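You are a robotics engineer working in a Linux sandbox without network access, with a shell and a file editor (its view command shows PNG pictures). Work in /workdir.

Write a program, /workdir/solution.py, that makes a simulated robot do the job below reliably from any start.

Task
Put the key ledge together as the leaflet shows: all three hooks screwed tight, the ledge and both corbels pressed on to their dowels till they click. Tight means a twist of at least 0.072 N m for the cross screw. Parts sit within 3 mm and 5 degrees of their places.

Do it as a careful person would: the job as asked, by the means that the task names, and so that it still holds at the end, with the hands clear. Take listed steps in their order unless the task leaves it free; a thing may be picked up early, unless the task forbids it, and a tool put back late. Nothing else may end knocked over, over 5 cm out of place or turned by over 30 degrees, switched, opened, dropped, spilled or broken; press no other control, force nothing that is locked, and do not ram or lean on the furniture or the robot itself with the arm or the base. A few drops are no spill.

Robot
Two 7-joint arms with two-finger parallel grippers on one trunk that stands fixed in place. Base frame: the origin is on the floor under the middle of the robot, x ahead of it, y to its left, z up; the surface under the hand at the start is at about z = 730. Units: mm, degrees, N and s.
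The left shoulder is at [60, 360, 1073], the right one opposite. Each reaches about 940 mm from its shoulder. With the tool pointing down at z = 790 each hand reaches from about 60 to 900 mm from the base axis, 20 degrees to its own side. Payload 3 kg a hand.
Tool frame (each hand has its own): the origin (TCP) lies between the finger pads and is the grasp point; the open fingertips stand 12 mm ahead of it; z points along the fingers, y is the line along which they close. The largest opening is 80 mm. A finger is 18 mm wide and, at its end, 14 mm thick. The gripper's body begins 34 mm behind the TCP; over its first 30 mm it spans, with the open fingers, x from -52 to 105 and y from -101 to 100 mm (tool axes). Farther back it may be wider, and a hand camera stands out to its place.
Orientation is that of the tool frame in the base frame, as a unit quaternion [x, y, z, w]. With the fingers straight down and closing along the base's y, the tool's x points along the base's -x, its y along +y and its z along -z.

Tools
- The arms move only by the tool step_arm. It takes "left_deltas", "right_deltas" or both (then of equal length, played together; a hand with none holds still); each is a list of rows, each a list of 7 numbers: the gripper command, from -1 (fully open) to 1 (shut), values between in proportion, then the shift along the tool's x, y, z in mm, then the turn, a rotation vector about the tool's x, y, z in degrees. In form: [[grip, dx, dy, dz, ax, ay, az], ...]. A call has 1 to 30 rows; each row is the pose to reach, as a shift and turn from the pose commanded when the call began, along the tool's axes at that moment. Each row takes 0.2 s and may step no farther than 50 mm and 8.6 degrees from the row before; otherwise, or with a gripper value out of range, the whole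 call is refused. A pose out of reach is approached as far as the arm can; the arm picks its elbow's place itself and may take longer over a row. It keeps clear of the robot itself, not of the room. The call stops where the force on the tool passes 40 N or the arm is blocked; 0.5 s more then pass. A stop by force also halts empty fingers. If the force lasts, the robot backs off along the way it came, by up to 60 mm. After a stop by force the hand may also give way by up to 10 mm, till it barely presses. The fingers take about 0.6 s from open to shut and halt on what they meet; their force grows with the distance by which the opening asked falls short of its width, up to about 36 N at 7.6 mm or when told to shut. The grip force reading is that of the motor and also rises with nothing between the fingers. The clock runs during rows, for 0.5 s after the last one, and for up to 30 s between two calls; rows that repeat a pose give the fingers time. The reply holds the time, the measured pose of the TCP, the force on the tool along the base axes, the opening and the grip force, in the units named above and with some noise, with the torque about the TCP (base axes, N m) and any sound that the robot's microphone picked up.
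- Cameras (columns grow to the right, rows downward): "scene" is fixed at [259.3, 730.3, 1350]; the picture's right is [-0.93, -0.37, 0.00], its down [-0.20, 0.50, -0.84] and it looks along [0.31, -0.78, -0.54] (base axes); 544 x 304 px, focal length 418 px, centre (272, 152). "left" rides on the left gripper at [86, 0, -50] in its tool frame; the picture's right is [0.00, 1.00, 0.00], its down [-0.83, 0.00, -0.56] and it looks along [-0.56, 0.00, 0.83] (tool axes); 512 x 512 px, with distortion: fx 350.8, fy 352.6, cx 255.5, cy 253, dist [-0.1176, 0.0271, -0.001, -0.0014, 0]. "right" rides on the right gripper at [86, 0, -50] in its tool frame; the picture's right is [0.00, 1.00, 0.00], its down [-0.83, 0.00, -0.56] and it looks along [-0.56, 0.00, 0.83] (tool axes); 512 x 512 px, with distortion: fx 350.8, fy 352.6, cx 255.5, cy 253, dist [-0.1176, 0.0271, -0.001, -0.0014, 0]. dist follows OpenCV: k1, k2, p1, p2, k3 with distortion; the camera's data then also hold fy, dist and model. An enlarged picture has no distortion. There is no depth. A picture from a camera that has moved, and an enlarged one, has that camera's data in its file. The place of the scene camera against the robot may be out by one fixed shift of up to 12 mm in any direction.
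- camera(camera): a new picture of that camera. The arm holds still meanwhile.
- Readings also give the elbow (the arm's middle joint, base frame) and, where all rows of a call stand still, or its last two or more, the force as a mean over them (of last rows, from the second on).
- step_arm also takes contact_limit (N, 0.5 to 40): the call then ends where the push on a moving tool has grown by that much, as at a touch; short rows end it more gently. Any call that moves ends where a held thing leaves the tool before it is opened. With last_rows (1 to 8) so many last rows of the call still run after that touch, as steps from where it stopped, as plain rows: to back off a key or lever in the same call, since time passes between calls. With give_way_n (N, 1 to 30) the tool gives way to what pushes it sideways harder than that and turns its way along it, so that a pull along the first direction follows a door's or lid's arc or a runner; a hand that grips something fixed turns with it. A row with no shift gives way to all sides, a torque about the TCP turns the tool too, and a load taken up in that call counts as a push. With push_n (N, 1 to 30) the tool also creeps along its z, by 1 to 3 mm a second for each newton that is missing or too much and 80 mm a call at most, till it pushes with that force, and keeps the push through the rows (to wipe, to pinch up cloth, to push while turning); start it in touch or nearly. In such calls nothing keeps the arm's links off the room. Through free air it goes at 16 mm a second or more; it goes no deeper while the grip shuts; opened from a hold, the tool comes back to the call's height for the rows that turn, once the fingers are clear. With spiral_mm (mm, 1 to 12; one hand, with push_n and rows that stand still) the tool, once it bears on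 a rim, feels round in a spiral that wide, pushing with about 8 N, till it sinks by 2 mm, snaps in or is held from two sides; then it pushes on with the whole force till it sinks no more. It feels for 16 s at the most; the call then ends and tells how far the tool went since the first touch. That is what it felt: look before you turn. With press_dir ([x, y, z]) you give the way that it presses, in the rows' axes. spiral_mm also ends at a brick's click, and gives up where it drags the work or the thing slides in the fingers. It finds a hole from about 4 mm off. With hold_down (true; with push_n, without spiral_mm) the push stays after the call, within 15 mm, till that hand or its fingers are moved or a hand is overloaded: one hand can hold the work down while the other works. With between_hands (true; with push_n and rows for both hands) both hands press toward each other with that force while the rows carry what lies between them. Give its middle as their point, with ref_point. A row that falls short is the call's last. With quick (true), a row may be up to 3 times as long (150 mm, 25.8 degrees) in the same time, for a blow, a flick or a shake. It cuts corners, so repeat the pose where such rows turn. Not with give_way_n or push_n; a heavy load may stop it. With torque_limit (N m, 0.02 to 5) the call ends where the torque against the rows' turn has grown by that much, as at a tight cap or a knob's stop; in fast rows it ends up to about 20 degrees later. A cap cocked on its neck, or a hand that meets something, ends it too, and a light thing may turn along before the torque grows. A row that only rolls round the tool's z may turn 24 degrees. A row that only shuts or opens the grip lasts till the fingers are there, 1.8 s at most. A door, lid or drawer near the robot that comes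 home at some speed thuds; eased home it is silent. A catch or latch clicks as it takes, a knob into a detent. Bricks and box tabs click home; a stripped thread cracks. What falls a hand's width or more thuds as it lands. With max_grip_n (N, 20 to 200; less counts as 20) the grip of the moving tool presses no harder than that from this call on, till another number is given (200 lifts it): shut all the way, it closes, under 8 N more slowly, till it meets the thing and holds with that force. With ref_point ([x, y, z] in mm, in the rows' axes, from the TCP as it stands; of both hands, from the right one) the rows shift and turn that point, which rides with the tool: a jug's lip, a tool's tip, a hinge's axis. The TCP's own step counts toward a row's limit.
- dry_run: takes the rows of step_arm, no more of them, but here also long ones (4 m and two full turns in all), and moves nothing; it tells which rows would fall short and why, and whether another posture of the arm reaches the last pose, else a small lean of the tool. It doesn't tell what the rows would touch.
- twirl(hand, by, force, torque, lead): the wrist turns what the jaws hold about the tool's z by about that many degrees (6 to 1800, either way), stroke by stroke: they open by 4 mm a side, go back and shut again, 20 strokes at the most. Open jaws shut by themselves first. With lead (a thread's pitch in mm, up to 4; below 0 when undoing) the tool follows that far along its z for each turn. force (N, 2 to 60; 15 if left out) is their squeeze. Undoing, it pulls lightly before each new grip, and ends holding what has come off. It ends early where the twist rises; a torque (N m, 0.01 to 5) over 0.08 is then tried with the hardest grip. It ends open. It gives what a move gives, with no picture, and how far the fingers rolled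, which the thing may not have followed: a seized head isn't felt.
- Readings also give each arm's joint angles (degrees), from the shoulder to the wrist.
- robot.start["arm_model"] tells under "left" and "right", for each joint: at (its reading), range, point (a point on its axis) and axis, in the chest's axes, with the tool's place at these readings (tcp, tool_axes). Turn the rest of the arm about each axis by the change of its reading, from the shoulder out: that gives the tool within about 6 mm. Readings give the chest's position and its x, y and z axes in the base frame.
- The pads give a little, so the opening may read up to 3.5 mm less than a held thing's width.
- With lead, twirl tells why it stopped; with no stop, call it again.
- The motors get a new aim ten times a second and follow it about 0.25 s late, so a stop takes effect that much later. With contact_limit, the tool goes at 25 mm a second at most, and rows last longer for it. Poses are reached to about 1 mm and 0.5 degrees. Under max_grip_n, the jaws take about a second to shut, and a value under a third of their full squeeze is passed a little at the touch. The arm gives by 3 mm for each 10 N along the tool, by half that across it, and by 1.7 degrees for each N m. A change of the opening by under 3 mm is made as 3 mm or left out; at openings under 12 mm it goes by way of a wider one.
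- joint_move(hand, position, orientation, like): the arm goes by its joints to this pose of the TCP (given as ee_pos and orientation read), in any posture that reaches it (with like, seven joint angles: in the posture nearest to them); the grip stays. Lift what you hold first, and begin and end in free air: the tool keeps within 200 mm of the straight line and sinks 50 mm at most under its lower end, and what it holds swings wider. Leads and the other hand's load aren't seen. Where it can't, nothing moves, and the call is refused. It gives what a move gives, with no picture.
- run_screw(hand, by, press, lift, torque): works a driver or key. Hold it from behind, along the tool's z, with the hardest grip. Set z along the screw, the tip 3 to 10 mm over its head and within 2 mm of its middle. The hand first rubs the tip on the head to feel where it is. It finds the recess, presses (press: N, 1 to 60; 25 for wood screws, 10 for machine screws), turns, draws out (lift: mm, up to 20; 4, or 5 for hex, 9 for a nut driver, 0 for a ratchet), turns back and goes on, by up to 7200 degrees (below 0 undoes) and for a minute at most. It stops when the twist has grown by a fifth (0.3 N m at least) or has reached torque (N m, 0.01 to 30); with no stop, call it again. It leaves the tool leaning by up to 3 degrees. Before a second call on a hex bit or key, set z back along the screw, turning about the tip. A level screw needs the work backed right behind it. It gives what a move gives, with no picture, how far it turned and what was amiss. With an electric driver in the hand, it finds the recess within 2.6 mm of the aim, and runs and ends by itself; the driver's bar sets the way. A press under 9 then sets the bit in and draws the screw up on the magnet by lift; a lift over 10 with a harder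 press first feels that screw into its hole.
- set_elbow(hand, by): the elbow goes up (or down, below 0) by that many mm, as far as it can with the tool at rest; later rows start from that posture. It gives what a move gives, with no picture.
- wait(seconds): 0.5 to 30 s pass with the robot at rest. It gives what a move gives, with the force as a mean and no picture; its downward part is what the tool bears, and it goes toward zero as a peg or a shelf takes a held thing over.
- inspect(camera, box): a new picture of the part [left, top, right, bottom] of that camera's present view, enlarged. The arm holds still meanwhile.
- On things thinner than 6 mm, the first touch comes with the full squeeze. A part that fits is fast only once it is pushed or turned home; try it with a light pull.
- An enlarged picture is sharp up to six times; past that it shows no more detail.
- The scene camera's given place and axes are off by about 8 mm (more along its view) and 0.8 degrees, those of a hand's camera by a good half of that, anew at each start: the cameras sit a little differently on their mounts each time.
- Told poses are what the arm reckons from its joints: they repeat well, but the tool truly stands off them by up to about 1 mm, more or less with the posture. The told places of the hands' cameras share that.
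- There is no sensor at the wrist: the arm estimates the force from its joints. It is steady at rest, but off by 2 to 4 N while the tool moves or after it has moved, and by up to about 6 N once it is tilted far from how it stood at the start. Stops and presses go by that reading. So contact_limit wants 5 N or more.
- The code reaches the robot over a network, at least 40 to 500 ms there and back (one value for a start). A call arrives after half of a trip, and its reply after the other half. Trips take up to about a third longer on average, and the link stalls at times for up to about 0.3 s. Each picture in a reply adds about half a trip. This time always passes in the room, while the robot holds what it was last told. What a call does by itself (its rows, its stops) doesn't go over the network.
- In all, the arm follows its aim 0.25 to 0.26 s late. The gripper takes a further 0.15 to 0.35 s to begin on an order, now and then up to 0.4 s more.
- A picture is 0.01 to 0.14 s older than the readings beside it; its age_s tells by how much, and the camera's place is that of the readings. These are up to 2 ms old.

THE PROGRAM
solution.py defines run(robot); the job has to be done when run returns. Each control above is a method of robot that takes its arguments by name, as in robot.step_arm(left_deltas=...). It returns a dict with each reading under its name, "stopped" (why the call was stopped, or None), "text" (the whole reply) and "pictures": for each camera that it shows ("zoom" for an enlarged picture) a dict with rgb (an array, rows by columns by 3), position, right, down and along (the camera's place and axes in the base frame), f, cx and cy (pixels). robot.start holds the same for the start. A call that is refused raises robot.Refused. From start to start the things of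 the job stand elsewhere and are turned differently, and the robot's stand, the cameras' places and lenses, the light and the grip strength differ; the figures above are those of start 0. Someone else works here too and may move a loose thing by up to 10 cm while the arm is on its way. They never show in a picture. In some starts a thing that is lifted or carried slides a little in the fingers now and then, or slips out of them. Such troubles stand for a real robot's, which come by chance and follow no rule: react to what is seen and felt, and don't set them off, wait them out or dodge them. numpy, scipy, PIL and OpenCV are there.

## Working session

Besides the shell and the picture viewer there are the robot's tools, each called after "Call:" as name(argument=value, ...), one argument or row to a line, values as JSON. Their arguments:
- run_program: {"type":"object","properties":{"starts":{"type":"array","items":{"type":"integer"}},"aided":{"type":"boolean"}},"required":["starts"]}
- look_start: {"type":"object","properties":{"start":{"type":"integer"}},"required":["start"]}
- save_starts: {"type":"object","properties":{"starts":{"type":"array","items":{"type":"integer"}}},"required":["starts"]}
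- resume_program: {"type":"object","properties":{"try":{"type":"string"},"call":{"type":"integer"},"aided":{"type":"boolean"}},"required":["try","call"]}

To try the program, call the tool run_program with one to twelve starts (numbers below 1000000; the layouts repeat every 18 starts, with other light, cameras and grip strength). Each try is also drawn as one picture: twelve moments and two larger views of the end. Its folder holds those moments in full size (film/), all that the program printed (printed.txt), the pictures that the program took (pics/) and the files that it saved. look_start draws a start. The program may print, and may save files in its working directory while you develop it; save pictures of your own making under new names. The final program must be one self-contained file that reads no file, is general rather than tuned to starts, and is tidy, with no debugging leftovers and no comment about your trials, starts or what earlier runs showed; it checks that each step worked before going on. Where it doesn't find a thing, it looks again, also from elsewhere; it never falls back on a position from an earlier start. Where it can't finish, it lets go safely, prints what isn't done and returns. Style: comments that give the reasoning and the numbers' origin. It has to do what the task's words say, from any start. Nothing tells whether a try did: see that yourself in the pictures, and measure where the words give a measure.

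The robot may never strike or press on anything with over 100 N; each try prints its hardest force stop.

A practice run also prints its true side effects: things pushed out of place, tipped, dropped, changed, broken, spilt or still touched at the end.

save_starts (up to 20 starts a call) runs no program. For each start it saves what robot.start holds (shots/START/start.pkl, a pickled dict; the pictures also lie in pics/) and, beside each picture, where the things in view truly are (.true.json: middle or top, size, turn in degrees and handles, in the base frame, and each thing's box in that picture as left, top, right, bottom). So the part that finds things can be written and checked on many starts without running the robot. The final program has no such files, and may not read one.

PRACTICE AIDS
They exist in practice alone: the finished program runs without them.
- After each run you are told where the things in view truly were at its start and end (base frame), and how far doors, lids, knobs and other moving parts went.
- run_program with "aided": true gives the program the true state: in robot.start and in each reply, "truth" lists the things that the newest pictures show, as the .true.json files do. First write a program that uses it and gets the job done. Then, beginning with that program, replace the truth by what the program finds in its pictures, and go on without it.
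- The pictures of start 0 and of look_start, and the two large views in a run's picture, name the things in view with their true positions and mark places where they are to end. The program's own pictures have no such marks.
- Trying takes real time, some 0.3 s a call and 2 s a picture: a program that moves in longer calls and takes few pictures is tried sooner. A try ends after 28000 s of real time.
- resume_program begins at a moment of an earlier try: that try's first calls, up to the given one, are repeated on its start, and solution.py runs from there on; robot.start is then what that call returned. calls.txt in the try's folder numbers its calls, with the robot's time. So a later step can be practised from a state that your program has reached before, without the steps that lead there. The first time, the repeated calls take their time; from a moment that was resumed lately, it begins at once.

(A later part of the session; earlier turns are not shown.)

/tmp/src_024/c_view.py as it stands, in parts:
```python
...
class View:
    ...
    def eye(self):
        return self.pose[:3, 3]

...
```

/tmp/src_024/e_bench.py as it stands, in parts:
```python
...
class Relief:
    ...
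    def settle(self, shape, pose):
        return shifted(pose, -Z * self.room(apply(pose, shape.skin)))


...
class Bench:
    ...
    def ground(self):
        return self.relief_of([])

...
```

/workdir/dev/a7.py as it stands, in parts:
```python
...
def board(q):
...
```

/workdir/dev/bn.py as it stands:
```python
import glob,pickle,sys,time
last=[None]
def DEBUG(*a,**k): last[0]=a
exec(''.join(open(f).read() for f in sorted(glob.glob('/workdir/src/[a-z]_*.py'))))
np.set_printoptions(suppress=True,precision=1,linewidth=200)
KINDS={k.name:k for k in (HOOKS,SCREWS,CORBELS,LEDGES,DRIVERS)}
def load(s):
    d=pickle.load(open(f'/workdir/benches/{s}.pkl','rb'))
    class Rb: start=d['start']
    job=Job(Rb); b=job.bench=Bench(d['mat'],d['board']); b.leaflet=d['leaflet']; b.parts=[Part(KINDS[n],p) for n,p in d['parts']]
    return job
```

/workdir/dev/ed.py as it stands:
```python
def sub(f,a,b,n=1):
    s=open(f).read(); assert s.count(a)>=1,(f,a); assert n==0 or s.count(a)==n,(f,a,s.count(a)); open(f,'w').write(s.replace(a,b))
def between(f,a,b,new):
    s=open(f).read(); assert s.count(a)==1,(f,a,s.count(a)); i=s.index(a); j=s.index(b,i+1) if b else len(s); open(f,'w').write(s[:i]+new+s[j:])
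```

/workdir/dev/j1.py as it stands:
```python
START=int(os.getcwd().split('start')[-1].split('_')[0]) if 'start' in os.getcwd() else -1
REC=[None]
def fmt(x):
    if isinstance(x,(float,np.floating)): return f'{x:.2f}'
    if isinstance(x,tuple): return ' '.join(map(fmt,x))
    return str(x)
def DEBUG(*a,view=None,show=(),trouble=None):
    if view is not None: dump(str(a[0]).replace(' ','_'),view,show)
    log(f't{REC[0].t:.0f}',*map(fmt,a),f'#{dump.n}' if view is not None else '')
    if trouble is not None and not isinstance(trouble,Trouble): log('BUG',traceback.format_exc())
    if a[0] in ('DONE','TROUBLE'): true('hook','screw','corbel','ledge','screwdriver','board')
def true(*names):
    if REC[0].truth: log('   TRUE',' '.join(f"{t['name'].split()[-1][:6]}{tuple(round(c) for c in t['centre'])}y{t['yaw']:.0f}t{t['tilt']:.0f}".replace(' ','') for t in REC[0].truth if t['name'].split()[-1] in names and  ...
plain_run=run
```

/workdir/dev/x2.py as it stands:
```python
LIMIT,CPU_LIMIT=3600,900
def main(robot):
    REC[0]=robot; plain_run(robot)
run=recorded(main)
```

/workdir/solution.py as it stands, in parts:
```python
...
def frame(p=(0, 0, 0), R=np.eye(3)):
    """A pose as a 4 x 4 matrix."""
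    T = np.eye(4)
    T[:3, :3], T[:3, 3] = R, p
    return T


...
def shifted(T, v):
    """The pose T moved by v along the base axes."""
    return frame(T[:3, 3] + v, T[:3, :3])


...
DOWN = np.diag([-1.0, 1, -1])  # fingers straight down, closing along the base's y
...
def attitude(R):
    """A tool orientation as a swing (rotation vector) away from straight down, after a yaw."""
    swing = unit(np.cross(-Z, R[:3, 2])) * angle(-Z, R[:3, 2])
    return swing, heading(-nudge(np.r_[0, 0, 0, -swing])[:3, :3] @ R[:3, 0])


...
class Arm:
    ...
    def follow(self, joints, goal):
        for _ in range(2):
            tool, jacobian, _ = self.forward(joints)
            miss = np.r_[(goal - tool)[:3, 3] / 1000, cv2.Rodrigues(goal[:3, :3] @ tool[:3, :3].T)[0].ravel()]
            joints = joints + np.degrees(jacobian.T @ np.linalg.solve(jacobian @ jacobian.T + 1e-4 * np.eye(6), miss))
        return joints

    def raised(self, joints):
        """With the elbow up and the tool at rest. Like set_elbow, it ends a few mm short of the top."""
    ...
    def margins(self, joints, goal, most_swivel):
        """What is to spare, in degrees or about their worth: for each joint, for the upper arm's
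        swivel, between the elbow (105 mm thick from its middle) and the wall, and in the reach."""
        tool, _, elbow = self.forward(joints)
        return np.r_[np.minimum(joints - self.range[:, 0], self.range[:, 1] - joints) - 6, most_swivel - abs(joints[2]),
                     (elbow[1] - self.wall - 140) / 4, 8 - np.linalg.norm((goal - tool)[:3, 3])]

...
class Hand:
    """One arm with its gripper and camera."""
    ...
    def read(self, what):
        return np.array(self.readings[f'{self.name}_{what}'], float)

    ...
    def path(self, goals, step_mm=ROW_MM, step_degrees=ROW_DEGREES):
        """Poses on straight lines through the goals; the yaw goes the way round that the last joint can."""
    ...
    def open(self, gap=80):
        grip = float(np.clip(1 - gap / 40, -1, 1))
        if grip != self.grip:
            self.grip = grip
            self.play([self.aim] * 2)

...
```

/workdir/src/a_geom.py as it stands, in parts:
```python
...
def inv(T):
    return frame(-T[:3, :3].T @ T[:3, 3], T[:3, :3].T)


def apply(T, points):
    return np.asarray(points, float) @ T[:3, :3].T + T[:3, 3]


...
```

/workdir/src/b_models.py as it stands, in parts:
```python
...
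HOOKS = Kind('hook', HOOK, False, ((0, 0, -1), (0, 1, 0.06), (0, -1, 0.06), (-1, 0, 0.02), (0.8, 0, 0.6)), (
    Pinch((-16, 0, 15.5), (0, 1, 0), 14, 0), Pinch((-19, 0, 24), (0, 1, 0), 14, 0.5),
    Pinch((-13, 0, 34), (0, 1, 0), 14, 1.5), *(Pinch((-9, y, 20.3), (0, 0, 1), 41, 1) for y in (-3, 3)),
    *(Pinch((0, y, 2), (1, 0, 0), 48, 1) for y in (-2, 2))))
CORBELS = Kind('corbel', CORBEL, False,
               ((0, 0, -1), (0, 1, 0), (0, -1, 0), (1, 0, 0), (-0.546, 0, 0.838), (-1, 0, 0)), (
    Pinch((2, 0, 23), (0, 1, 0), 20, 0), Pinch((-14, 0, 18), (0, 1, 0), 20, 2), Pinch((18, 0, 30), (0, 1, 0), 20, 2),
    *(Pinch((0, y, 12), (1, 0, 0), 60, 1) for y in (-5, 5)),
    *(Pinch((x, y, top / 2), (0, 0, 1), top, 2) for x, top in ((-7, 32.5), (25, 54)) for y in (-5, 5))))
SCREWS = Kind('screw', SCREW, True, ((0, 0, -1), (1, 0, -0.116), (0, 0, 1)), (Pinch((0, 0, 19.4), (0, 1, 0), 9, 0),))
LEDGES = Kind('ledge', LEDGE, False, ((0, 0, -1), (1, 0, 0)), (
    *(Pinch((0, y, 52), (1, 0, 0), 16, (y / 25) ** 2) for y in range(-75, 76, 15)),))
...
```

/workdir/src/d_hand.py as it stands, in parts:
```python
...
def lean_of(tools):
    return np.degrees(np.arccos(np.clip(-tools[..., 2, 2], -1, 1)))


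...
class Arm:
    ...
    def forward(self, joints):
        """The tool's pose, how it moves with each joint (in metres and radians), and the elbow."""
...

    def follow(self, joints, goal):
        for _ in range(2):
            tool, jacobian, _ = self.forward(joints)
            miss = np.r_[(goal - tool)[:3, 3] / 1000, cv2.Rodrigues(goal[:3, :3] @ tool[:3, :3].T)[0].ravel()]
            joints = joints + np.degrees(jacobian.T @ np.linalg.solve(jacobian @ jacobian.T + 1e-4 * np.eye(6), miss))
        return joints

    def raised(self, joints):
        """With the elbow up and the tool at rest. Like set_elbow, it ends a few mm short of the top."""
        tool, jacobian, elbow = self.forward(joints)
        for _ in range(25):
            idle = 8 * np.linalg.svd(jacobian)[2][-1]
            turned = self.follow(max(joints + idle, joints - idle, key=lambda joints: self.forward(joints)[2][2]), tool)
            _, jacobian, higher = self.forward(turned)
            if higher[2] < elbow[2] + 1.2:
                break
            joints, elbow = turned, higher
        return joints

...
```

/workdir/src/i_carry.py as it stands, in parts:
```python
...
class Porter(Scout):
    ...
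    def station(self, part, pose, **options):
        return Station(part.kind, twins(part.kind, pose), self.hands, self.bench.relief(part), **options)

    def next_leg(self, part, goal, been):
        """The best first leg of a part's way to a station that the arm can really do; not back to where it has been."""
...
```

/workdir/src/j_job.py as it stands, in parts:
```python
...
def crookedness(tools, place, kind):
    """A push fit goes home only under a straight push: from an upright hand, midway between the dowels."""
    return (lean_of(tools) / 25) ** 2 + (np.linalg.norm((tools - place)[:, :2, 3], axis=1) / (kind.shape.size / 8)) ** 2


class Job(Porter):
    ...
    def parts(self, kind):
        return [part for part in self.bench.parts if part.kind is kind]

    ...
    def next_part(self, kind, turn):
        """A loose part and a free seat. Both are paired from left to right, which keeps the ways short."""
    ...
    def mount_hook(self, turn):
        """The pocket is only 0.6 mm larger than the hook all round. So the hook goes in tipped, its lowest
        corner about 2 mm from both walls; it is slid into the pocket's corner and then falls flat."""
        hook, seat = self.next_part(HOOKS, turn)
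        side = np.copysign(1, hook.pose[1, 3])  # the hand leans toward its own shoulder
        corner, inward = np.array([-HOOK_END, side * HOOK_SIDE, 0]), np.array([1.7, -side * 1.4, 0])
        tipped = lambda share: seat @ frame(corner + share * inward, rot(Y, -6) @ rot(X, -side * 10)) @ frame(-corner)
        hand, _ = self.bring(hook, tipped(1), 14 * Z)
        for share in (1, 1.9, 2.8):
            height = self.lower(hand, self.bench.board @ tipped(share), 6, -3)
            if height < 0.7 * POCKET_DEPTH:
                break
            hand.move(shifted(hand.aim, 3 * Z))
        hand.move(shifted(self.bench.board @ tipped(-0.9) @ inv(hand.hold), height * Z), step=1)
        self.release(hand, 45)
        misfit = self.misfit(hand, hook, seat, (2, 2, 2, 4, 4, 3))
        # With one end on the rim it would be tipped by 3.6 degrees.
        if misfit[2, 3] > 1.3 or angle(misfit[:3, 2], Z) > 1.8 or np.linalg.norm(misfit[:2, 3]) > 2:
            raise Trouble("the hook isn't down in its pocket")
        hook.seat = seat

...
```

```bash
cd /workdir; grep -v -E "^ +[0-9]+ +\[" /tmp/fake_start6/log.txt | cut -c1-170 | tail -22 | head -16; grep -B8 "isn't down" /tmp/fake_start0/log.txt | cut -c1-170 | head -24; cat > /tmp/a1.py <<'EOF'
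import sys,pickle; sys.path.insert(0,'/workdir')
import numpy as np
import solution as S
from solution import *
start,tape=pickle.load(open('/tmp/fake_start6/tape.pkl','rb'))
for n,(name,kw,r) in enumerate(tape):
    if r['time']>200: print(n,name,[k for k in kw],r['time'],np.round(r['left_ee_pos']),np.round(r['left_joint angles']),attitude(Rotation.from_quat(r['left_orientation']).as_matrix()))
EOF
python3 /tmp/a1.py | head -12
```

```text
   14 t174 sight hook [ 0.16 -1.01  0.13] [-0.36 -0.03 -0.6 ] 1.00 #5
   14 t180 gripped left 13.41 14 [0. 0. 0.] lean 0.00 [0. 0. 0.] 
   15 t190 board [0.02 0.56 0.33] -0.09 0.90 484.00 
   15 t190 load hook [-0.03  0.06  0.39] [-0.06  0.74 -0.02] 0.99 13.41 #6
   15 t193 board [-0.11 -0.02 -0.08] -0.11 0.98 672.00 
   15 t193 load hook [-0.01  0.01  0.02] [-0.    0.04 -0.03] 0.98 13.41 #7
   15 t200 lowered [0. 0. 6.] [0.   0.   0.21] [0. 0. 0.] 
   15    FAKE dropped hook [-24.   0.  16.] [0. 0. 1.]
   15 t206 board [ 0.12 -0.09 -0.03] -0.13 0.93 444.00 
   15 t211 board [-0.12  0.04 -0.01] -0.07 0.96 832.00 
   15 t211 misfit hook [-0.37  0.19  0.22] [-0.05  0.31 -0.06] 0.98 #8
   15 t211 DONE set 1 hook(s) into the pockets 
   15 t211 leg right True 0.06 11.75 [-19.   0.  26.] 
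   15 t211 TROUBLE the left hand has no free way 
   16 t212 TROUBLE the left hand has no free way 
   16 t213 TROUBLE the left hand has no free way 
   14 t198 board [ 0.01 -0.01  0.08] 0.09 0.96 1008.00 
   14 t198 load hook [ 0.02 -0.   -0.02] [-0.    0.01  0.  ] 0.97 13.49 #7
   14   [107 step_arm t=205.1] stopped: contact
   14 t206 lowered [0. 0. 6.] [ 0.    0.   -0.05] [0. 0. 0.] 
   14    FAKE dropped hook [-24.   0.  16.] [0. 0. 1.]
   14 t211 board [-0.26 -0.46 -0.67] 0.14 0.85 572.00 
   14 t216 board [-0.08 -0.36 -0.14] -0.12 0.92 720.00 
   14 t216 misfit hook [-0.02  0.26  1.52] [ 0.35  0.52 -0.49] 1.00 #8
   14 t216 TROUBLE the hook isn't down in its pocket 
--
   17 t312 board [-0.08  0.01  0.01] 0.15 0.93 696.00 
   17 t312 load hook [-0.01 -0.    0.  ] [-0.01 -0.   -0.  ] 0.99 13.44 #15
   17   [172 step_arm t=318.8] stopped: contact
   17 t319 lowered [-0. -0.  6.] [-0.   -0.    0.31] [0. 0. 0.] 
   17    FAKE dropped hook [-24.   0.  16.] [0. 0. 1.]
   17 t325 board [-0.13 -0.31 -0.53] 0.17 0.93 384.00 
   17 t330 board [-0.28 -0.12 -0.36] 0.17 0.93 740.00 
   18 t330 misfit hook [-0.12  0.31  1.53] [ 0.37  0.71 -0.06] 1.00 #16
   18 t330 TROUBLE the hook isn't down in its pocket 
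105 wait ['seconds'] 200.4 [ 605. -136.  777.] [  24.   64.   31.   69.  -45.   62. -114.] (array([10.03, -5.39,  0.  ]), np.float64(-179.53769184665805))
106 step_arm ['left_deltas'] 202.5 [ 601. -138.  777.] [  24.   64.   31.   69.  -45.   62. -114.] (array([10.03, -5.39,  0.  ]), np.float64(-179.537691846658))
107 step_arm ['left_deltas'] 203.6 [ 601. -138.  777.] [  24.   64.   31.   69.  -45.   62. -114.] (array([10.03, -5.39,  0.  ]), np.float64(-179.537691846658))
108 step_arm ['left_deltas'] 205.5 [ 602. -146.  821.] [  24.   60.   33.   69.  -43.   66. -115.] (array([10.03, -5.39,  0.  ]), np.float64(-179.537691846658))
109 camera ['camera'] 205.8 [ 602. -146.  821.] [  24.   60.   33.   69.  -43.   66. -115.] (array([10.03, -5.39,  0.  ]), np.float64(-179.537691846658))
110 inspect ['camera', 'box'] 206.1 [ 602. -146.  821.] [  24.   60.   33.   69.  -43.   66. -115.] (array([10.03, -5.39,  0.  ]), np.float64(-179.537691846658))
111 step_arm ['left_deltas'] 210.6 [ 628. -156.  821.] [ 36.  76.  19.  31. -19.  85. -58.] (array([ 7.8 ,  8.29, -0.  ]), np.float64(-104.53769184665805))
112 camera ['camera'] 210.9 [ 628. -156.  821.] [ 36.  76.  19.  31. -19.  85. -58.] (array([ 7.8 ,  8.29, -0.  ]), np.float64(-104.53769184665805))
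113 inspect ['camera', 'box'] 211.2 [ 628. -156.  821.] [ 36.  76.  19.  31. -19.  85. -58.] (array([ 7.8 ,  8.29, -0.  ]), np.float64(-104.53769184665805))
114 step_arm ['left_deltas'] 212.3 [ 628. -156.  821.] [ 37.  76.  17.  31. -17.  85. -59.] (array([ 7.8 ,  8.29, -0.  ]), np.float64(-104.53769184665805))
115 step_arm ['left_deltas'] 213.4 [ 628. -156.  821.] [ 37.  76.  16.  31. -15.  85. -59.] (array([ 7.8 ,  8.29, -0.  ]), np.float64(-104.53769184665805))
116 step_arm ['left_deltas'] 214.5 [ 628. -156.  821.] [ 38.  76.  14.  31. -14.  85. -59.] (array([ 7.8 ,  8.29, -0.  ]), np.float64(-104.53769184665805))
```

```bash
cd /workdir; grep -h -A1 "misfit hook" runs/024_start*/log.txt | grep -v "^--" | sed 's/^ *[0-9]* t[0-9]* //' | paste - - | cut -c1-130 | sort -k5 | awk '{print}' | head -50; cat > /tmp/a1.py <<'EOF'
import sys,pickle; sys.path.insert(0,'/workdir')
import numpy as np
import solution as S
from solution import *
start,tape=pickle.load(open('/tmp/fake_start6/tape.pkl','rb'))
class Rb: pass
Rb.start=start
rd=dict(start); rd.update(tape[113][2])
h=Hand(Rb,'left',rd)
goal=frame((420,440,1000),DOWN)
for lv in (850,):
  poses=h.path([shifted(h.aim,(lv-h.aim[2,3])*Z),goal],60,15)
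  j=h.read('joint angles')
  for k,p in enumerate(poses):
    j=h.arm.follow(j,p); r=h.arm.raised(j)
    print(k,p[:3,3].round(),round(attitude(p)[1]),j.round(),h.arm.margins(j,p,95).round())
EOF
python3 /tmp/a1.py
```

```text
misfit hook [-0.13  0.3   0.22] [-0.03  0.04 -0.2 ] 0.94 #12	DONE put 3 screw(s) in 
misfit hook [-0.12 -0.5   0.25] [-0.3   0.13  0.44] 0.94 #8	DONE set 2 hook(s) into the pockets 
misfit hook [-0.18 -0.5   0.27] [-0.    0.15  0.22] 0.97 #4	DONE set 2 hook(s) into the pockets 
misfit hook [-0.33  0.3   0.36] [-0.01  0.22  0.4 ] 0.97 #4	DONE set 2 hook(s) into the pockets 
misfit hook [-0.02  0.3   0.38] [0.56 0.43 0.71] 0.93 #16	DONE put 3 screw(s) in 
misfit hook [ 0.32  0.03 -0.26] [-0.34 -0.93 -0.4 ] 0.95 #8	DONE set 1 hook(s) into the pockets 
misfit hook [-0.37 -0.21  0.04] [-0.15  0.09 -0.02] 0.96 #8	DONE set 1 hook(s) into the pockets 
misfit hook [-0.37  0.08  0.05] [0.03 0.19 0.59] 0.98 #8	DONE set 1 hook(s) into the pockets 
misfit hook [-0.27  0.08  0.06] [-0.38 -0.24  0.14] 0.94 #12	DONE set 1 hook(s) into the pockets 
misfit hook [-0.04  0.04  0.09] [ 0.05 -0.7  -0.28] 0.96 #8	DONE set 1 hook(s) into the pockets 
misfit hook [-0.25 -0.39  0.15] [ 0.28 -0.09  0.11] 0.96 #4	DONE set 2 hook(s) into the pockets 
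misfit hook [-0.49  0.25  0.19] [-0.02  0.3   0.62] 0.95 #12	DONE put 3 screw(s) in 
misfit hook [-0.15  0.03  0.24] [ 0.14 -0.08  0.43] 0.98 #4	DONE set 2 hook(s) into the pockets 
misfit hook [-0.17 -0.34  0.3 ] [-0.14  0.16  0.14] 0.98 #4	DONE set 2 hook(s) into the pockets 
misfit hook [-0.15 -0.22  0.4 ] [-0.29  0.17 -0.77] 0.98 #4	DONE set 2 hook(s) into the pockets 
misfit hook [-0.19  0.33  0.43] [-0.03  0.16  0.32] 0.99 #8	DONE set 1 hook(s) into the pockets 
misfit hook [-0.02  0.07  0.43] [0.26 0.29 0.88] 0.97 #8	DONE set 1 hook(s) into the pockets 
misfit hook [-0.02  0.28  0.44] [-0.06  0.32  0.35] 0.97 #15	DONE put 3 screw(s) in 
misfit hook [-0.38  0.07  0.49] [0.24 0.04 0.87] 0.96 #16	DONE put 3 screw(s) in 
misfit hook [-0.15 -0.05  0.59] [-0.02  0.05  1.01] 0.96 #12	DONE put 3 screw(s) in 
misfit hook [-0.3   0.29  0.63] [-0.06  0.31  0.09] 0.98 #12	DONE put 3 screw(s) in 
misfit hook [-0.3  -0.04  0.89] [0.11 0.08 1.07] 0.95 #8	DONE set 1 hook(s) into the pockets 
misfit hook [-0.04 -1.08  3.85] [ 0.2  -1.34  0.52] 0.74 #13	TROUBLE the hook isn't down in its pocket 
misfit hook [-1.27 -1.43  4.11] [ 0.41 -1.03 -0.14] 0.86 #12	TROUBLE the hook isn't down in its pocket 
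misfit hook [ 0.71 -0.02  0.34] [-0.45  0.28 -0.06] 0.97 #4	DONE set 2 hook(s) into the pockets 
misfit hook [ 0.53 -0.13  0.65] [0.15 0.04 0.45] 0.94 #12	DONE put 3 screw(s) in 
misfit hook [ 0.06 -0.14  0.33] [-0.01  0.14  0.19] 0.97 #4	DONE set 2 hook(s) into the pockets 
misfit hook [ 0.14 -0.22  0.02] [-0.12  0.02 -0.25] 0.98 #4	DONE set 2 hook(s) into the pockets 
misfit hook [ 0.05 -0.33  0.24] [-0.06  0.24  0.3 ] 0.97 #8	DONE set 1 hook(s) into the pockets 
misfit hook [ 0.17 -0.33  0.41] [ 0.54 -0.42  0.5 ] 0.93 #8	DONE set 1 hook(s) into the pockets 
misfit hook [ 0.06 -0.34  0.29] [ 0.23 -0.14  0.26] 0.97 #21	DONE put 3 screw(s) in 
misfit hook [ 0.18 -0.34  0.3 ] [-0.35  0.31 -0.73] 0.96 #12	DONE put 3 screw(s) in 
misfit hook [ 0.08 -0.38  1.47] [-3.18  0.2  -0.46] 0.74 #4	TROUBLE the hook isn't down in its pocket 
misfit hook [ 0.46 -0.5  -0.05] [-0.11  0.13 -0.63] 0.95 #4	DONE set 2 hook(s) into the pockets 
misfit hook [ 0.31 -0.59  1.93] [-5.51  0.54  0.41] 0.67 #17	TROUBLE the hook isn't down in its pocket 
misfit hook [0.24 0.08 0.73] [-0.35  0.17  0.  ] 0.90 #16	DONE put 3 screw(s) in 
misfit hook [0.08 0.22 1.02] [ 0.62 -0.32  0.75] 0.94 #12	DONE set 1 hook(s) into the pockets 
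0 [ 628. -156.  850.] -105 [ 37.  74.  18.  30. -18.  88. -59.] [121.  19. 140.  18. 140.  85. 144.  77.  inf   5.]
1 [ 628. -156.  850.] -105 [ 37.  74.  17.  30. -17.  88. -59.] [121.  19. 141.  18. 141.  85. 144.  78.  inf   5.]
2 [ 610. -102.  864.] -95 [ 16.  43.  25.  90. -19.  64. -44.] [142.  50. 133.  78. 139.  91. 157.  70.  inf -70.]
3 [591. -47. 877.] -86 [ 18.  42.  25.  89. -19.  63. -37.] [140.  51. 133.  77. 139.  90. 150.  70.  inf   8.]
4 [572.   7. 891.] -76 [ 13.  32.  24. 103. -16.  57. -31.] [145.  61. 134.  65. 142.  84. 144.  71.  inf   8.]
5 [553.  61. 905.] -67 [  9.  22.  24. 115. -13.  52. -26.] [149.  71. 134.  53. 145.  79. 139.  71.  inf   8.]
6 [534. 115. 918.] -57 [  5.  14.  23. 125.  -9.  48. -23.] [153.  79. 135.  43. 149.  75. 136.  72.  inf   8.]
7 [515. 169. 932.] -48 [  2.   5.  22. 134.  -5.  46. -21.] [156.  88. 136.  34. 153.  73. 134.  73.  inf   8.]
8 [496. 223. 945.] -38 [ -1.  -3.  19. 142.  -1.  45. -19.] [157.  90. 139.  26. 157.  72. 132.  76.  inf   8.]
9 [477. 278. 959.] -29 [ -4. -10.  16. 148.   2.  45. -18.] [154.  83. 142.  20. 156.  72. 131.  79.  inf   8.]
10 [458. 332. 973.] -19 [ -8. -17.  13. 152.   3.  46. -17.] [150.  76. 145.  16. 155.  73. 130.  82.  inf   8.]
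11 [439. 386. 986.] -10 [-12. -22.   9. 155.   3.  48. -16.] [146.  71. 149.  13. 155.  75. 129.  86.  inf   8.]
12 [ 420.  440. 1000.] 0 [-17. -26.   4. 157.   3.  50. -15.] [141.  67. 154.  11. 155.  77. 128.  91.  inf   8.]
13 [ 420.  440. 1000.] 0 [-17. -26.   4. 157.   3.  50. -15.] [141.  67. 154.  11. 155.  77. 128.  91.  inf   8.]
```

```bash
cd /workdir; cat > /tmp/e1.py <<'EOF'
exec(open('dev/ed.py').read())
between('src/d_hand.py','''    def follow(self, joints, goal):''','''    def raised(self, joints):''','''    def follow(self, joints, goal):
        for _ in range(8):
            tool, jacobian, _ = self.forward(joints)
            miss = np.r_[(goal - tool)[:3, 3] / 1000, cv2.Rodrigues(goal[:3, :3] @ tool[:3, :3].T)[0].ravel()]
            step = np.degrees(jacobian.T @ np.linalg.solve(jacobian @ jacobian.T + 1e-4 * np.eye(6), miss))
            joints = joints + step / max(np.abs(step).max() / 15, 1)  # a stretched arm would overshoot
            if np.abs(step).max() < 2:
                break
        return joints

''')
sub('src/j_job.py','misfit[2, 3] > 1.3 or','misfit[2, 3] > 1.9 or')
EOF
python3 /tmp/e1.py; dev/mk.sh dev/j1.py dev/x2.py; time dev/fk.sh "6" "8" "13" "17" "10" "16"
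```

```text
   35 end; robot time 1165.6 cpu 35
The key ledge is put together.
6 FAKE END [('l', [51.0, 0.0, 19.0]), ('s', [-3.0, -290.0, 13.0]), ('h', [-24.0, 0.0, 16.0]), ('h', [-24.0, 95.0, 16.0]), ('h', [-24.0, -95.0, 16.0]), ('s', [-12.0, 95.0, 2.0]), ('s', [-11.0, -95.0, 2.0]), ('s', [-11.0, -0.0, 2.0]), ('c', [13.0, -172.0, 19.0]), ('c', [14.0, 171.0, 19.0])]
   36 t993 TROUBLE no grasp is free for the corbel 
   42 t1010 TROUBLE no grasp is free for the corbel 
   47 t1027 TROUBLE no grasp is free for the corbel 
   52 t1044 TROUBLE no grasp is free for the corbel 
   57 t1061 TROUBLE no grasp is free for the corbel 
   62 t1077 TROUBLE no grasp is free for the corbel 
   68 t1092 TROUBLE no grasp is free for the corbel 
   73 t1107 TROUBLE no grasp is free for the corbel 
   73 end; robot time 1110.9 cpu 72
Not done: press 1 corbel(s) on; press the ledge on.
8 FAKE END [('l', [120.0, 0.0, 0.0]), ('s', [-5.0, -290.0, 13.0]), ('h', [-24.0, 95.0, 16.0]), ('h', [-24.0, -95.0, 16.0]), ('h', [-24.0, 0.0, 16.0]), ('s', [-11.0, 0.0, 2.0]), ('s', [-11.0, 95.0, 2.0]), ('s', [-12.0, -95.0, 2.0]), ('c', [170.0, 263.0, 2.0]), ('c', [13.0, 173.0, 19.0])]
   37 t958 TROUBLE the right arm can't go that way 
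   41 end; robot time 1117.8 cpu 41
The key ledge is put together.
13 FAKE END [('l', [53.0, 1.0, 19.0]), ('s', [-5.0, -291.0, 13.0]), ('h', [-24.0, 95.0, 16.0]), ('h', [-24.0, 0.0, 16.0]), ('h', [-24.0, -95.0, 16.0]), ('s', [-11.0, 95.0, 2.0]), ('s', [-11.0, 0.0, 2.0]), ('s', [-11.0, -95.0, 2.0]), ('c', [12.0, -171.0, 19.0]), ('c', [13.0, 172.0, 19.0])]
   39 end; robot time 1198.5 cpu 39
The key ledge is put together.
10 FAKE END [('l', [52.0, -1.0, 19.0]), ('s', [-4.0, -289.0, 13.0]), ('h', [-24.0, 0.0, 16.0]), ('h', [-24.0, -95.0, 16.0]), ('h', [-24.0, 95.0, 16.0]), ('s', [-11.0, 95.0, 2.0]), ('s', [-12.0, -95.0, 2.0]), ('s', [-11.0, 0.0, 2.0]), ('c', [12.0, 172.0, 19.0]), ('c', [13.0, -172.0, 19.0])]
   51 t1163 TROUBLE the ledge doesn't sit in the hand as it should 
   53 t1215 TROUBLE the ledge doesn't sit in the hand as it should 
   54 t1262 TROUBLE the ledge doesn't sit in the hand as it should 
   54 t1265 TROUBLE the right hand has no free way 
   54 t1266 TROUBLE the right hand has no free way 
   54 t1267 TROUBLE the right hand has no free way 
   54 t1268 TROUBLE the right hand has no free way 
   54 t1269 TROUBLE the right hand has no free way 
   55 end; robot time 1269.1 cpu 54
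Not done: press the ledge on.
17 FAKE END [('l', [69.0, 74.0, 82.0]), ('s', [-5.0, -289.0, 13.0]), ('h', [-24.0, 0.0, 16.0]), ('h', [-24.0, -95.0, 16.0]), ('h', [-24.0, 95.0, 16.0]), ('s', [-12.0, -95.0, 2.0]), ('s', [-12.0, -0.0, 2.0]), ('s', [-10.0, 95.0, 2.0]), ('c', [12.0, 173.0, 19.0]), ('c', [13.0, -171.0, 19.0])]
   33 end; robot time 1033.9 cpu 33
The key ledge is put together.
16 FAKE END [('l', [51.0, 1.0, 19.0]), ('s', [-5.0, -291.0, 13.0]), ('h', [-24.0, 0.0, 16.0]), ('h', [-24.0, 95.0, 16.0]), ('h', [-24.0, -95.0, 16.0]), ('s', [-11.0, -0.0, 2.0]), ('s', [-11.0, -95.0, 2.0]), ('s', [-10.0, 95.0, 2.0]), ('c', [13.0, -172.0, 19.0]), ('c', [13.0, 172.0, 19.0])]
real	2m28.535s
user	4m31.041s
sys	0m2.957s
```

```bash
cd /workdir; f(){ grep -v -E "^ +[0-9]+ +\[" /tmp/fake_start$1/log.txt | cut -c1-150 | grep -B$3 -A$4 -m1 "$2"; echo; }; f 8 "no grasp" 12 8; f 13 "can't go" 14 10; f 17 "TROUBLE" 6 22; grep -h -E "gripped.* 16 |load ledge" runs/024_start*/log.txt | cut -c1-130; grep -h "found corbel" runs/02[23]_start8/log.txt /tmp/fake_start8/log.txt
```

```text
   31 t945 elbow right [7] [  43.35   18.28  -40.64  134.48   20.73   35.91 -154.29] 
   31 t947    now [  28.11   15.25  -25.95  134.94   11.98   34.5  -148.14] 
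   31 t960 sight corbel [-1.   -2.17 -0.26] [ 0.31  0.31 -1.23] 1.00 #53
   31 t966 gripped left 19.55 20.00 [0. 0. 0.] lean 0.00 [0. 0. 0.] 
   31 t974 board [ 1.69 -0.47 -0.58] 0.28 0.98 540.00 
   31 t975 load corbel [ 0.01  0.01 -0.  ] [0.07 0.05 0.04] 0.97 19.55 #54
   31 t977 board [ 0.04 -0.04 -0.01] 0.29 0.97 952.00 
   31 t978 load corbel [-0.   -0.01 -0.  ] [ 0.04 -0.01  0.02] 0.97 19.55 #55
   31 t985 lowered [ 0.   0.  15.5] [ 0.    0.   -0.02] [0. 0. 0.] 
   31 t990 pressed [ 0.    0.   -0.02] [0. 0. 0.] 1 
   31    FAKE dropped corbel [ 12.83 172.76  19.  ] [-0.  0.  1.]
   31 t993 DONE press 1 corbel(s) on 
   36 t993 TROUBLE no grasp is free for the corbel 
   37 t1010 board [-1.08 -0.03  0.11] 0.01 0.93 988.00 
   37 t1010 review ledge [764.13 -33.55 737.6 ] 0.93 756.00 
   37 t1010 review screwdriver [ 640.32 -323.78  750.59] 0.97 279.00 
   37 t1010 review corbel [813.65 233.42 740.29] 0.86 1025.00 
   42 t1010 TROUBLE no grasp is free for the corbel 
   42 t1027 board [-0.13  0.   -0.03] -0.04 0.93 880.00 
   42 t1027 review ledge [764.13 -33.55 737.6 ] 0.94 896.00 
   42 t1027 review screwdriver [ 640.32 -323.78  750.59] 0.92 192.00 

   26 t918 put corbel [ 0.   -0.   -2.88] [0. 0. 0.] 
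   26    FAKE dropped corbel [-275.93  127.41    2.18] [-0.01 -1.    0.  ]
   31 t921 leg right False 30.00 60.00 [-9.5  -9.33 16.25] 
   31 t933 sight corbel [-0.13  0.13  0.19] [-0.26 -0.38  0.26] 1.00 #55
   31 t940 gripped right 32.13 32.50 [ 0. -0. -0.] lean 30.00 [0. 0. 0.] 
   31 t947 load corbel [-0.09  0.1  -0.3 ] [ 0.05 -0.16 -0.  ] 1.00 32.13 #56
   31 t955 put corbel [ 0.   -0.   -2.45] [0. 0. 0.] 
   31    FAKE dropped corbel [-275.73  127.33   22.29] [-1.    0.01 -0.  ]
   37 t958 unreachable left 
   37 t958 unreachable left 
   37 t958 unreachable left 
   37 t958 unreachable left 
   37 t958 unreachable left 
   37 t958 leg left False 50.00 40.00 [-1.21  0.   26.83] 
   37 t958 TROUBLE the right arm can't go that way 
   37 t966 elbow right [13, 16] [ 98.05 -20.37 -53.03 156.43 -71.33  54.49  10.85] 
   37 t967    now [ 76.72 -14.67 -32.21 157.14 -65.68  47.19   7.85] 
   37 t969 elbow right [3] [ 69.5  -25.91 -37.14 162.66 -65.77  45.92  12.58] 
   37 t970    now [ 48.76 -22.01 -16.46 163.75 -57.84  38.22   7.68] 
   37 t987 board [ 0.05  1.   -0.5 ] -0.19 0.92 2144.00 
   37 t987 review ledge [765.52 -33.79 738.39] 1.00 356.00 
   37 t987 review screwdriver [ 640.8  -323.49  751.14] 0.92 720.00 
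   37 t987 review corbel [369.07  94.2  759.73] 0.65 1210.00 
   37 t987 review corbel [606.24 306.96 738.97] 0.92 335.00 
   38 t987 leg left True 60.00 30.16 [-0.5   0.   27.33] 

   50 t1138 elbow right [12] [-38.54  23.37  49.77 123.8  -21.95  49.13 -79.25] 
   50 t1140    now [-14.06  16.73  24.56 124.48  -7.77  46.62 -89.08] 
   50 t1151 sight ledge [-0.34 -0.23  0.02] [-0.17 -0.   -0.09] 0.99 #67
   50 t1158 gripped left 17.83 16 [-0. -0. -0.] lean 14.11 [0. 0. 0.] 
   51 t1163 board [-0.71  0.15  0.06] -0.49 0.85 244.00 
   51 t1163 load ledge [0.19 0.03 1.36] [ 0.   -1.16 -0.02] 0.08 17.83 #68
   51 t1163 TROUBLE the ledge doesn't sit in the hand as it should 
   51 t1175 put ledge [-0.  0.  0.] [0. 0. 0.] 
   51    FAKE dropped ledge [120.   0.   0.] [0. 0. 1.]
   51 t1192 board [-0.47 -0.09 -0.01] -0.36 0.79 2752.00 
   51 t1192 review ledge [808.06  17.45 752.07] 0.38 2476.00 
   51 t1192 review screwdriver [ 690.49 -272.68  750.75] 0.97 453.00 
   52 t1192 classify [ 799.19 -182.11  750.08] ['ledge 0.78 574'] 
   52 t1192 found ledge [815.05 -57.86 774.1 ] [ 0.01 -0.01  1.  ] 
   52 t1192 leg right True 11.23 10.11 [ 0.   -0.35 53.97] 
   52 t1203 sight ledge [0.27 1.25 0.06] [ 0.57  0.42 -0.13] 0.85 #69
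   52 t1210 gripped right 16.73 16 [ 0.  0. -0.] lean 11.17 [0. 0. 0.] 
   53 t1215 board [ 0.22  0.64 -0.08] -0.10 0.86 260.00 
   53 t1215 load ledge [-1.12 -0.34 -5.86] [-0.17  0.68 -0.11] 0.44 16.73 #70
   53 t1215 TROUBLE the ledge doesn't sit in the hand as it should 
   53 t1228 put ledge [ 0. -0.  0.] [0. 0. 0.] 
   53    FAKE dropped ledge [120.   0.   0.] [ 0. -0.  1.]
   53 t1245 board [ 0.09 -0.33  0.87] -0.09 0.86 2528.00 
   53 t1245 review ledge [812.59 -56.94 744.3 ] 0.78 2480.00 
   53 t1245 review screwdriver [ 690.49 -272.68  750.75] 0.96 162.00 
   53 t1245 leg right True 14.11 9.90 [ -0.   -14.65  53.97] 
   53 t1249 sight ledge [0.4  1.44 0.03] [ 0.3  -0.46  0.29] 0.91 #71
   53 t1257 gripped right 17.07 16 [-0. -0.  0.] lean 14.11 [0. 0. 0.] 
   54 t1262 board [ 0.57 -0.1   0.21] -0.20 0.87 400.00 

 2285 t2208 gripped right 15.80 16 [-0.07 -0.24  0.68] lean 0.00 [-1.7 -0.3 -2.6] 
 2291 t2213 load ledge [ 0.01 -0.1   0.4 ] [0.23 0.67 0.02] 0.78 15.80 #102
 2294 t2216 load ledge [ 0.01 -0.08 -0.23] [0.3  0.13 0.05] 0.88 15.80 #103
 1984 t1722 gripped right 15.90 16 [-0.01  0.51 -0.48] lean 0.00 [-1.4  0.1  1.9] 
 1990 t1727 load ledge [ 0.   -0.11  0.05] [-0.03 -0.07  0.04] 0.95 15.90 #79
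 1994 t1730 load ledge [ 0.01 -0.13  0.01] [-0.03 -0.09  0.05] 0.95 15.90 #80
 1896 t1532 gripped right 15.70 16 [-0.08 -0.81  0.85] lean 0.00 [ 2.2 -0.9  1. ] 
 1901 t1536 load ledge [-0.01 -0.11 -0.34] [-0.02  0.12 -0.09] 0.84 15.70 #84
 1904 t1538 load ledge [-0.01 -0.1  -0.43] [-0.02  0.07 -0.09] 0.92 15.70 #85
 2065 t1746 gripped right 15.70 16 [0.07 0.2  0.02] lean 5.00 [ 0.9  0.4 -1.6] 
 2071 t1750 load ledge [ 0.   -0.12  0.16] [-0.03  0.14  0.03] 0.91 15.70 #84
 2074 t1753 load ledge [ 0.   -0.12 -0.05] [-0.03 -0.03  0.03] 0.94 15.70 #85
 3381 t2893 gripped right 15.80 16 [ 0.36 -0.54 -0.24] lean 0.00 [-1.2 -2.5 -0.7] 
 3387 t2897 load ledge [ 0.   -0.03  0.45] [ 0.08  0.18 -0.01] 0.95 15.80 #136
 3391 t2900 load ledge [ 0.   -0.01  0.02] [0.03 1.04 0.01] 0.95 15.80 #137
 2082 t1768 gripped right 15.90 16 [ 0.63 -0.69  0.44] lean 0.00 [1.2 0.3 2.5] 
 2087 t1773 load ledge [-0.   -0.22  0.03] [-0.05  0.29 -0.01] 0.92 15.90 #84
 2091 t1777 load ledge [-0.   -0.2  -0.22] [-0.04  0.09 -0.02] 0.95 15.90 #85
 1973 t1662 gripped left 15.80 16 [0.62 0.36 1.27] lean 14.11 [4.4 0.1 0.2] 
 1978 t1666 load ledge [-0.05 -0.1  -0.23] [-0.03  0.19 -0.1 ] 0.93 15.80 #92
 1982 t1669 load ledge [-0.05 -0.11 -0.21] [-0.03  0.21 -0.1 ] 0.90 15.80 #93
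  142 t126 found corbel [835.06 213.19 739.56] [0.   1.   0.01] 
  222 t191 found corbel [692.89 284.04 765.08] [-0.   -0.01  1.  ] 
   17 t119 found corbel [835.2  217.16 740.25] [-0. -1. -0.] 
   19 t133 found corbel [694.95 286.53 765.11] [-0.    0.01  1.  ] 
```

```bash
cd /workdir; ls benches; cat > dev/p2.py <<'EOF'
import sys; exec(open('/workdir/dev/bn.py').read())
def rest(job):
    for h in job.hands:
        place=frame((420, max(h.side * 440, job.bench.mat[1, 3] - 430), 1000), DOWN); q=h.read('joint angles')
        for p in h.path([place]): q=h.arm.raised(h.arm.follow(q,p))
        h.aim=place; h.readings[h.name+'_joint angles']=q; h.readings[h.name+'_ee_pos']=place[:3,3]; h.readings[h.name+'_orientation']=[0,1,0,0]
    job.right.arm.wall=job.bench.mat[1,3]-600
    job.make_way=lambda h:None
def goal_of(job,part,seat):
    b=job.bench
    def fuss(tools):
        if part.kind in (CORBELS, LEDGES): return crookedness(tools, b.board @ seat, part.kind)
        return np.where(tools[:, :3, 0] @ b.board[:3, 0] < 0, np.inf, (lean_of(tools) / 25) ** 2)
    return job.station(part,b.board@seat,fuss=fuss)
if __name__=='__main__':
  for s in map(int,sys.argv[1:]):
    job=load(s); rest(job); out=[]
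    for kind in (HOOKS,SCREWS,CORBELS,LEDGES):
        for _ in range(len(job.parts(kind))):
            part,seat=job.next_part(kind,0); goal=goal_of(job,part,seat); been=[]; txt=kind.name[0]+':'
            for i in range(7):
                been.append(part.pose)
                try: leg=job.next_leg(part,goal,been)
                except Trouble as e: txt+='FAIL'; break
                txt+=f"{leg.hand.name[0]}{lean_of(leg.source@leg.grasp):.0f}/{lean_of(leg.target@leg.grasp):.0f}"+('' if leg.last else f"@{leg.target[0,3]:.0f},{leg.target[1,3]:.0f}>")
                if leg.last: break
                part.pose=job.bench.ground().settle(part.shape,leg.target)
            part.seat=seat; out.append(txt)
    print(s,' '.join(out),flush=True)
EOF
export OMP_NUM_THREADS=1 OPENBLAS_NUM_THREADS=1; (python3 dev/p2.py 0 1 2 3 4 5 6 7 8 & python3 dev/p2.py 9 10 11 12 13 14 15 16 17; wait) | sort -n
```

```text
0.pkl
1.pkl
10.pkl
11.pkl
14.pkl
15.pkl
2.pkl
3.pkl
5.pkl
6.pkl
8.pkl
9.pkl
0 h:l0/0 h:r20/0 h:r0/0 s:l0/0 s:r1/0 s:r2/0 c:l0/0 c:l20/20@355,-4>r0/0 l:r0/0
1 h:l0/0 h:r0/0 h:r1/0 s:l2/0 s:r0/0 s:r0/0 c:l0/0 c:l10/10 l:l5/0
2 h:l30/10 h:l10/10 h:l17/0 s:r0/0 s:l1/0 s:r0/0 c:l13/0 c:l20/20@355,2>r0/0 l:l10/10
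3 h:l0/0 h:r21/0 h:r13/0 s:l1/0 s:r0/0 s:l0/0 c:l0/0 c:l10/10 l:l11/10
9 h:l1/0 h:l10/10 h:r0/0 s:l0/0 s:r0/0 s:r0/0 c:l0/0 c:l31/30@456,7>r0/0 l:r22/20
10 h:r10/10 h:l1/0 h:r0/0 s:l0/0 s:r2/0 s:l27/55@525,-148>r0/0 c:r0/0 c:l20/20@355,3>r0/0 l:r0/0
11 h:r0/0 h:r0/0 h:r1/0 s:l0/0 s:r0/0 s:r0/0 c:l11/0 c:l0/0@575,7>r0/0 l:r5/0Traceback (most recent call last):
  File "/workdir/dev/p2.py", line 17, in <module>
    job=load(s); rest(job); out=[]
  File "<string>", line 8, in load
FileNotFoundError: [Errno 2] No such file or directory: '/workdir/benches/4.pkl'
Traceback (most recent call last):
  File "/workdir/dev/p2.py", line 17, in <module>
    job=load(s); rest(job); out=[]
  File "<string>", line 8, in load
FileNotFoundError: [Errno 2] No such file or directory: '/workdir/benches/12.pkl'
```

```bash
cd /workdir; export OMP_NUM_THREADS=1 OPENBLAS_NUM_THREADS=1; (python3 dev/p2.py 5 6 8 & python3 dev/p2.py 14 15; wait) | sort -n; ls runs | grep -E "^02[23]" | tr '\n' ' '; cat > /tmp/a2.py <<'EOF'
exec(open('/workdir/dev/bn.py').read())
for s in (0,1,2,3,5,6,8,9,10,11,14,15):
    j=load(s); b=j.bench; print(s,b.mat[:2,3],(inv(b.mat)@b.leaflet)[:3,3],[ (p.kind.name[0],apply(inv(b.mat)@p.pose,p.shape.middle)[:2].round().astype(int).tolist()) for p in b.parts[2:] if p.pose is not None])
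EOF
python3 /tmp/a2.py
```

```text
5 h:FAIL h:r0/0 h:l0/0 s:r0/0 s:l0/0 s:r0/0 c:l13/0 c:r30/30 l:r0/0
6 h:l0/0 h:r0/0 h:r0/0 s:r0/0 s:r0/0 s:r0/0 c:l30/60@525,1>l0/0 c:r0/0 l:r0/0
8 h:l0/0 h:r0/0 h:r1/0 s:r0/0 s:r0/0 s:r0/0 c:l0/0 c:l1/0@331,11>r30/60@525,27>r0/0 l:r5/0
022_start0 022_start10 022_start12 022_start14 022_start15 022_start17 022_start2 022_start3 022_start5 022_start6 022_start8 022_start9 023_start0 023_start1 023_start10 023_start11 023_start14 023_start15 023_start2 023_start3 023_start5 023_start6 023_start8 023_start9 0 [645.1 -33.8] [188.8 -76.   -6.9] [('h', [-146, 81]), ('h', [-142, 254]), ('h', [-168, 130]), ('s', [-90, -29]), ('s', [-51, 287]), ('s', [-150, -129]), ('c', [55, 265]), ('c', [97, 327])]
1 [695.7  67.6] [171.8 -22.3  -7.7] [('h', [-162, -58]), ('h', [-85, 314]), ('h', [-146, 163]), ('s', [-98, 18]), ('s', [-168, 232]), ('s', [-147, -168]), ('c', [85, 323]), ('c', [-14, 326])]
2 [645.   17.4] [190.7  89.   -7.1] [('h', [-169, 46]), ('h', [47, 344]), ('h', [-96, 300]), ('s', [-117, 58]), ('s', [-150, 190]), ('s', [-151, -193]), ('c', [56, 265]), ('c', [-28, 350])]
3 [695.4  66.6] [192.7  81.8  -7.9] [('h', [-120, 185]), ('h', [-166, 130]), ('h', [-177, -11]), ('s', [-140, 54]), ('s', [-94, 24]), ('s', [-169, 42]), ('c', [-44, 327]), ('c', [-126, 305])]
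5 [645.7 -82.7] [180.7  17.4  -7.6] [('h', [-167, 29]), ('h', [-120, 125]), ('h', [-314, 524]), ('s', [-114, 31]), ('s', [-95, 310]), ('s', [-156, -92]), ('c', [20, 317]), ('c', [105, 346])]
6 [ 644.6 -134. ] [185.5 -45.9  -7.2] [('h', [-164, -67]), ('h', [-164, 80]), ('h', [124, 278]), ('s', [-135, -174]), ('s', [-122, 16]), ('s', [-149, 233]), ('c', [60, 369]), ('c', [-27, 288])]
8 [644.7 -32.6] [176.1 -22.6  -7.8] [('h', [-138, 127]), ('h', [-91, -44]), ('h', [-157, 57]), ('s', [-95, 31]), ('s', [-147, 8]), ('s', [-168, -141]), ('c', [191, 246]), ('c', [49, 317])]
9 [745.5 -82.9] [185.7  75.6  -7.1] [('h', [-41, 311]), ('h', [-139, 299]), ('h', [-142, 50]), ('s', [-127, 92]), ('s', [-131, -187]), ('s', [-103, 12]), ('c', [-16, 368]), ('c', [104, 301])]
10 [ 645.  -132.6] [184.9  51.6  -7.3] [('h', [-143, 250]), ('h', [-145, 177]), ('h', [-120, 124]), ('s', [-172, -20]), ('s', [-164, 128]), ('s', [-167, 95]), ('c', [131, 264]), ('c', [-93, 319])]
11 [695.3 -83.3] [175.4  29.7  -7.5] [('h', [-167, -104]), ('h', [-143, 244]), ('h', [-144, -179]), ('s', [-133, 153]), ('s', [-152, 14]), ('s', [-158, -48]), ('c', [-58, 331]), ('c', [11, 356])]
14 [695.5  16.5] [179.8  17.2  -8.1] [('h', [-204, 176]), ('h', [-92, 299]), ('h', [-164, 27]), ('s', [-94, 25]), ('s', [-135, 168]), ('s', [-170, -190]), ('c', [83, 334])]
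15 [695.2  17.2] [175.9  64.   -6.8] [('h', [-165, 5]), ('h', [-177, -135]), ('h', [98, 348]), ('s', [-127, 86]), ('s', [-95, 31]), ('s', [-142, 148]), ('c', [-171, 258]), ('c', [-71, 325])]Traceback (most recent call last):
  File "/workdir/dev/p2.py", line 20, in <module>
    part,seat=job.next_part(kind,0); goal=goal_of(job,part,seat); been=[]; txt=kind.name[0]+':'
              ~~~~~~~~~~~~~^^^^^^^^
  File "<string>", line 1741, in next_part
Trouble: no loose corbel is in sight
```

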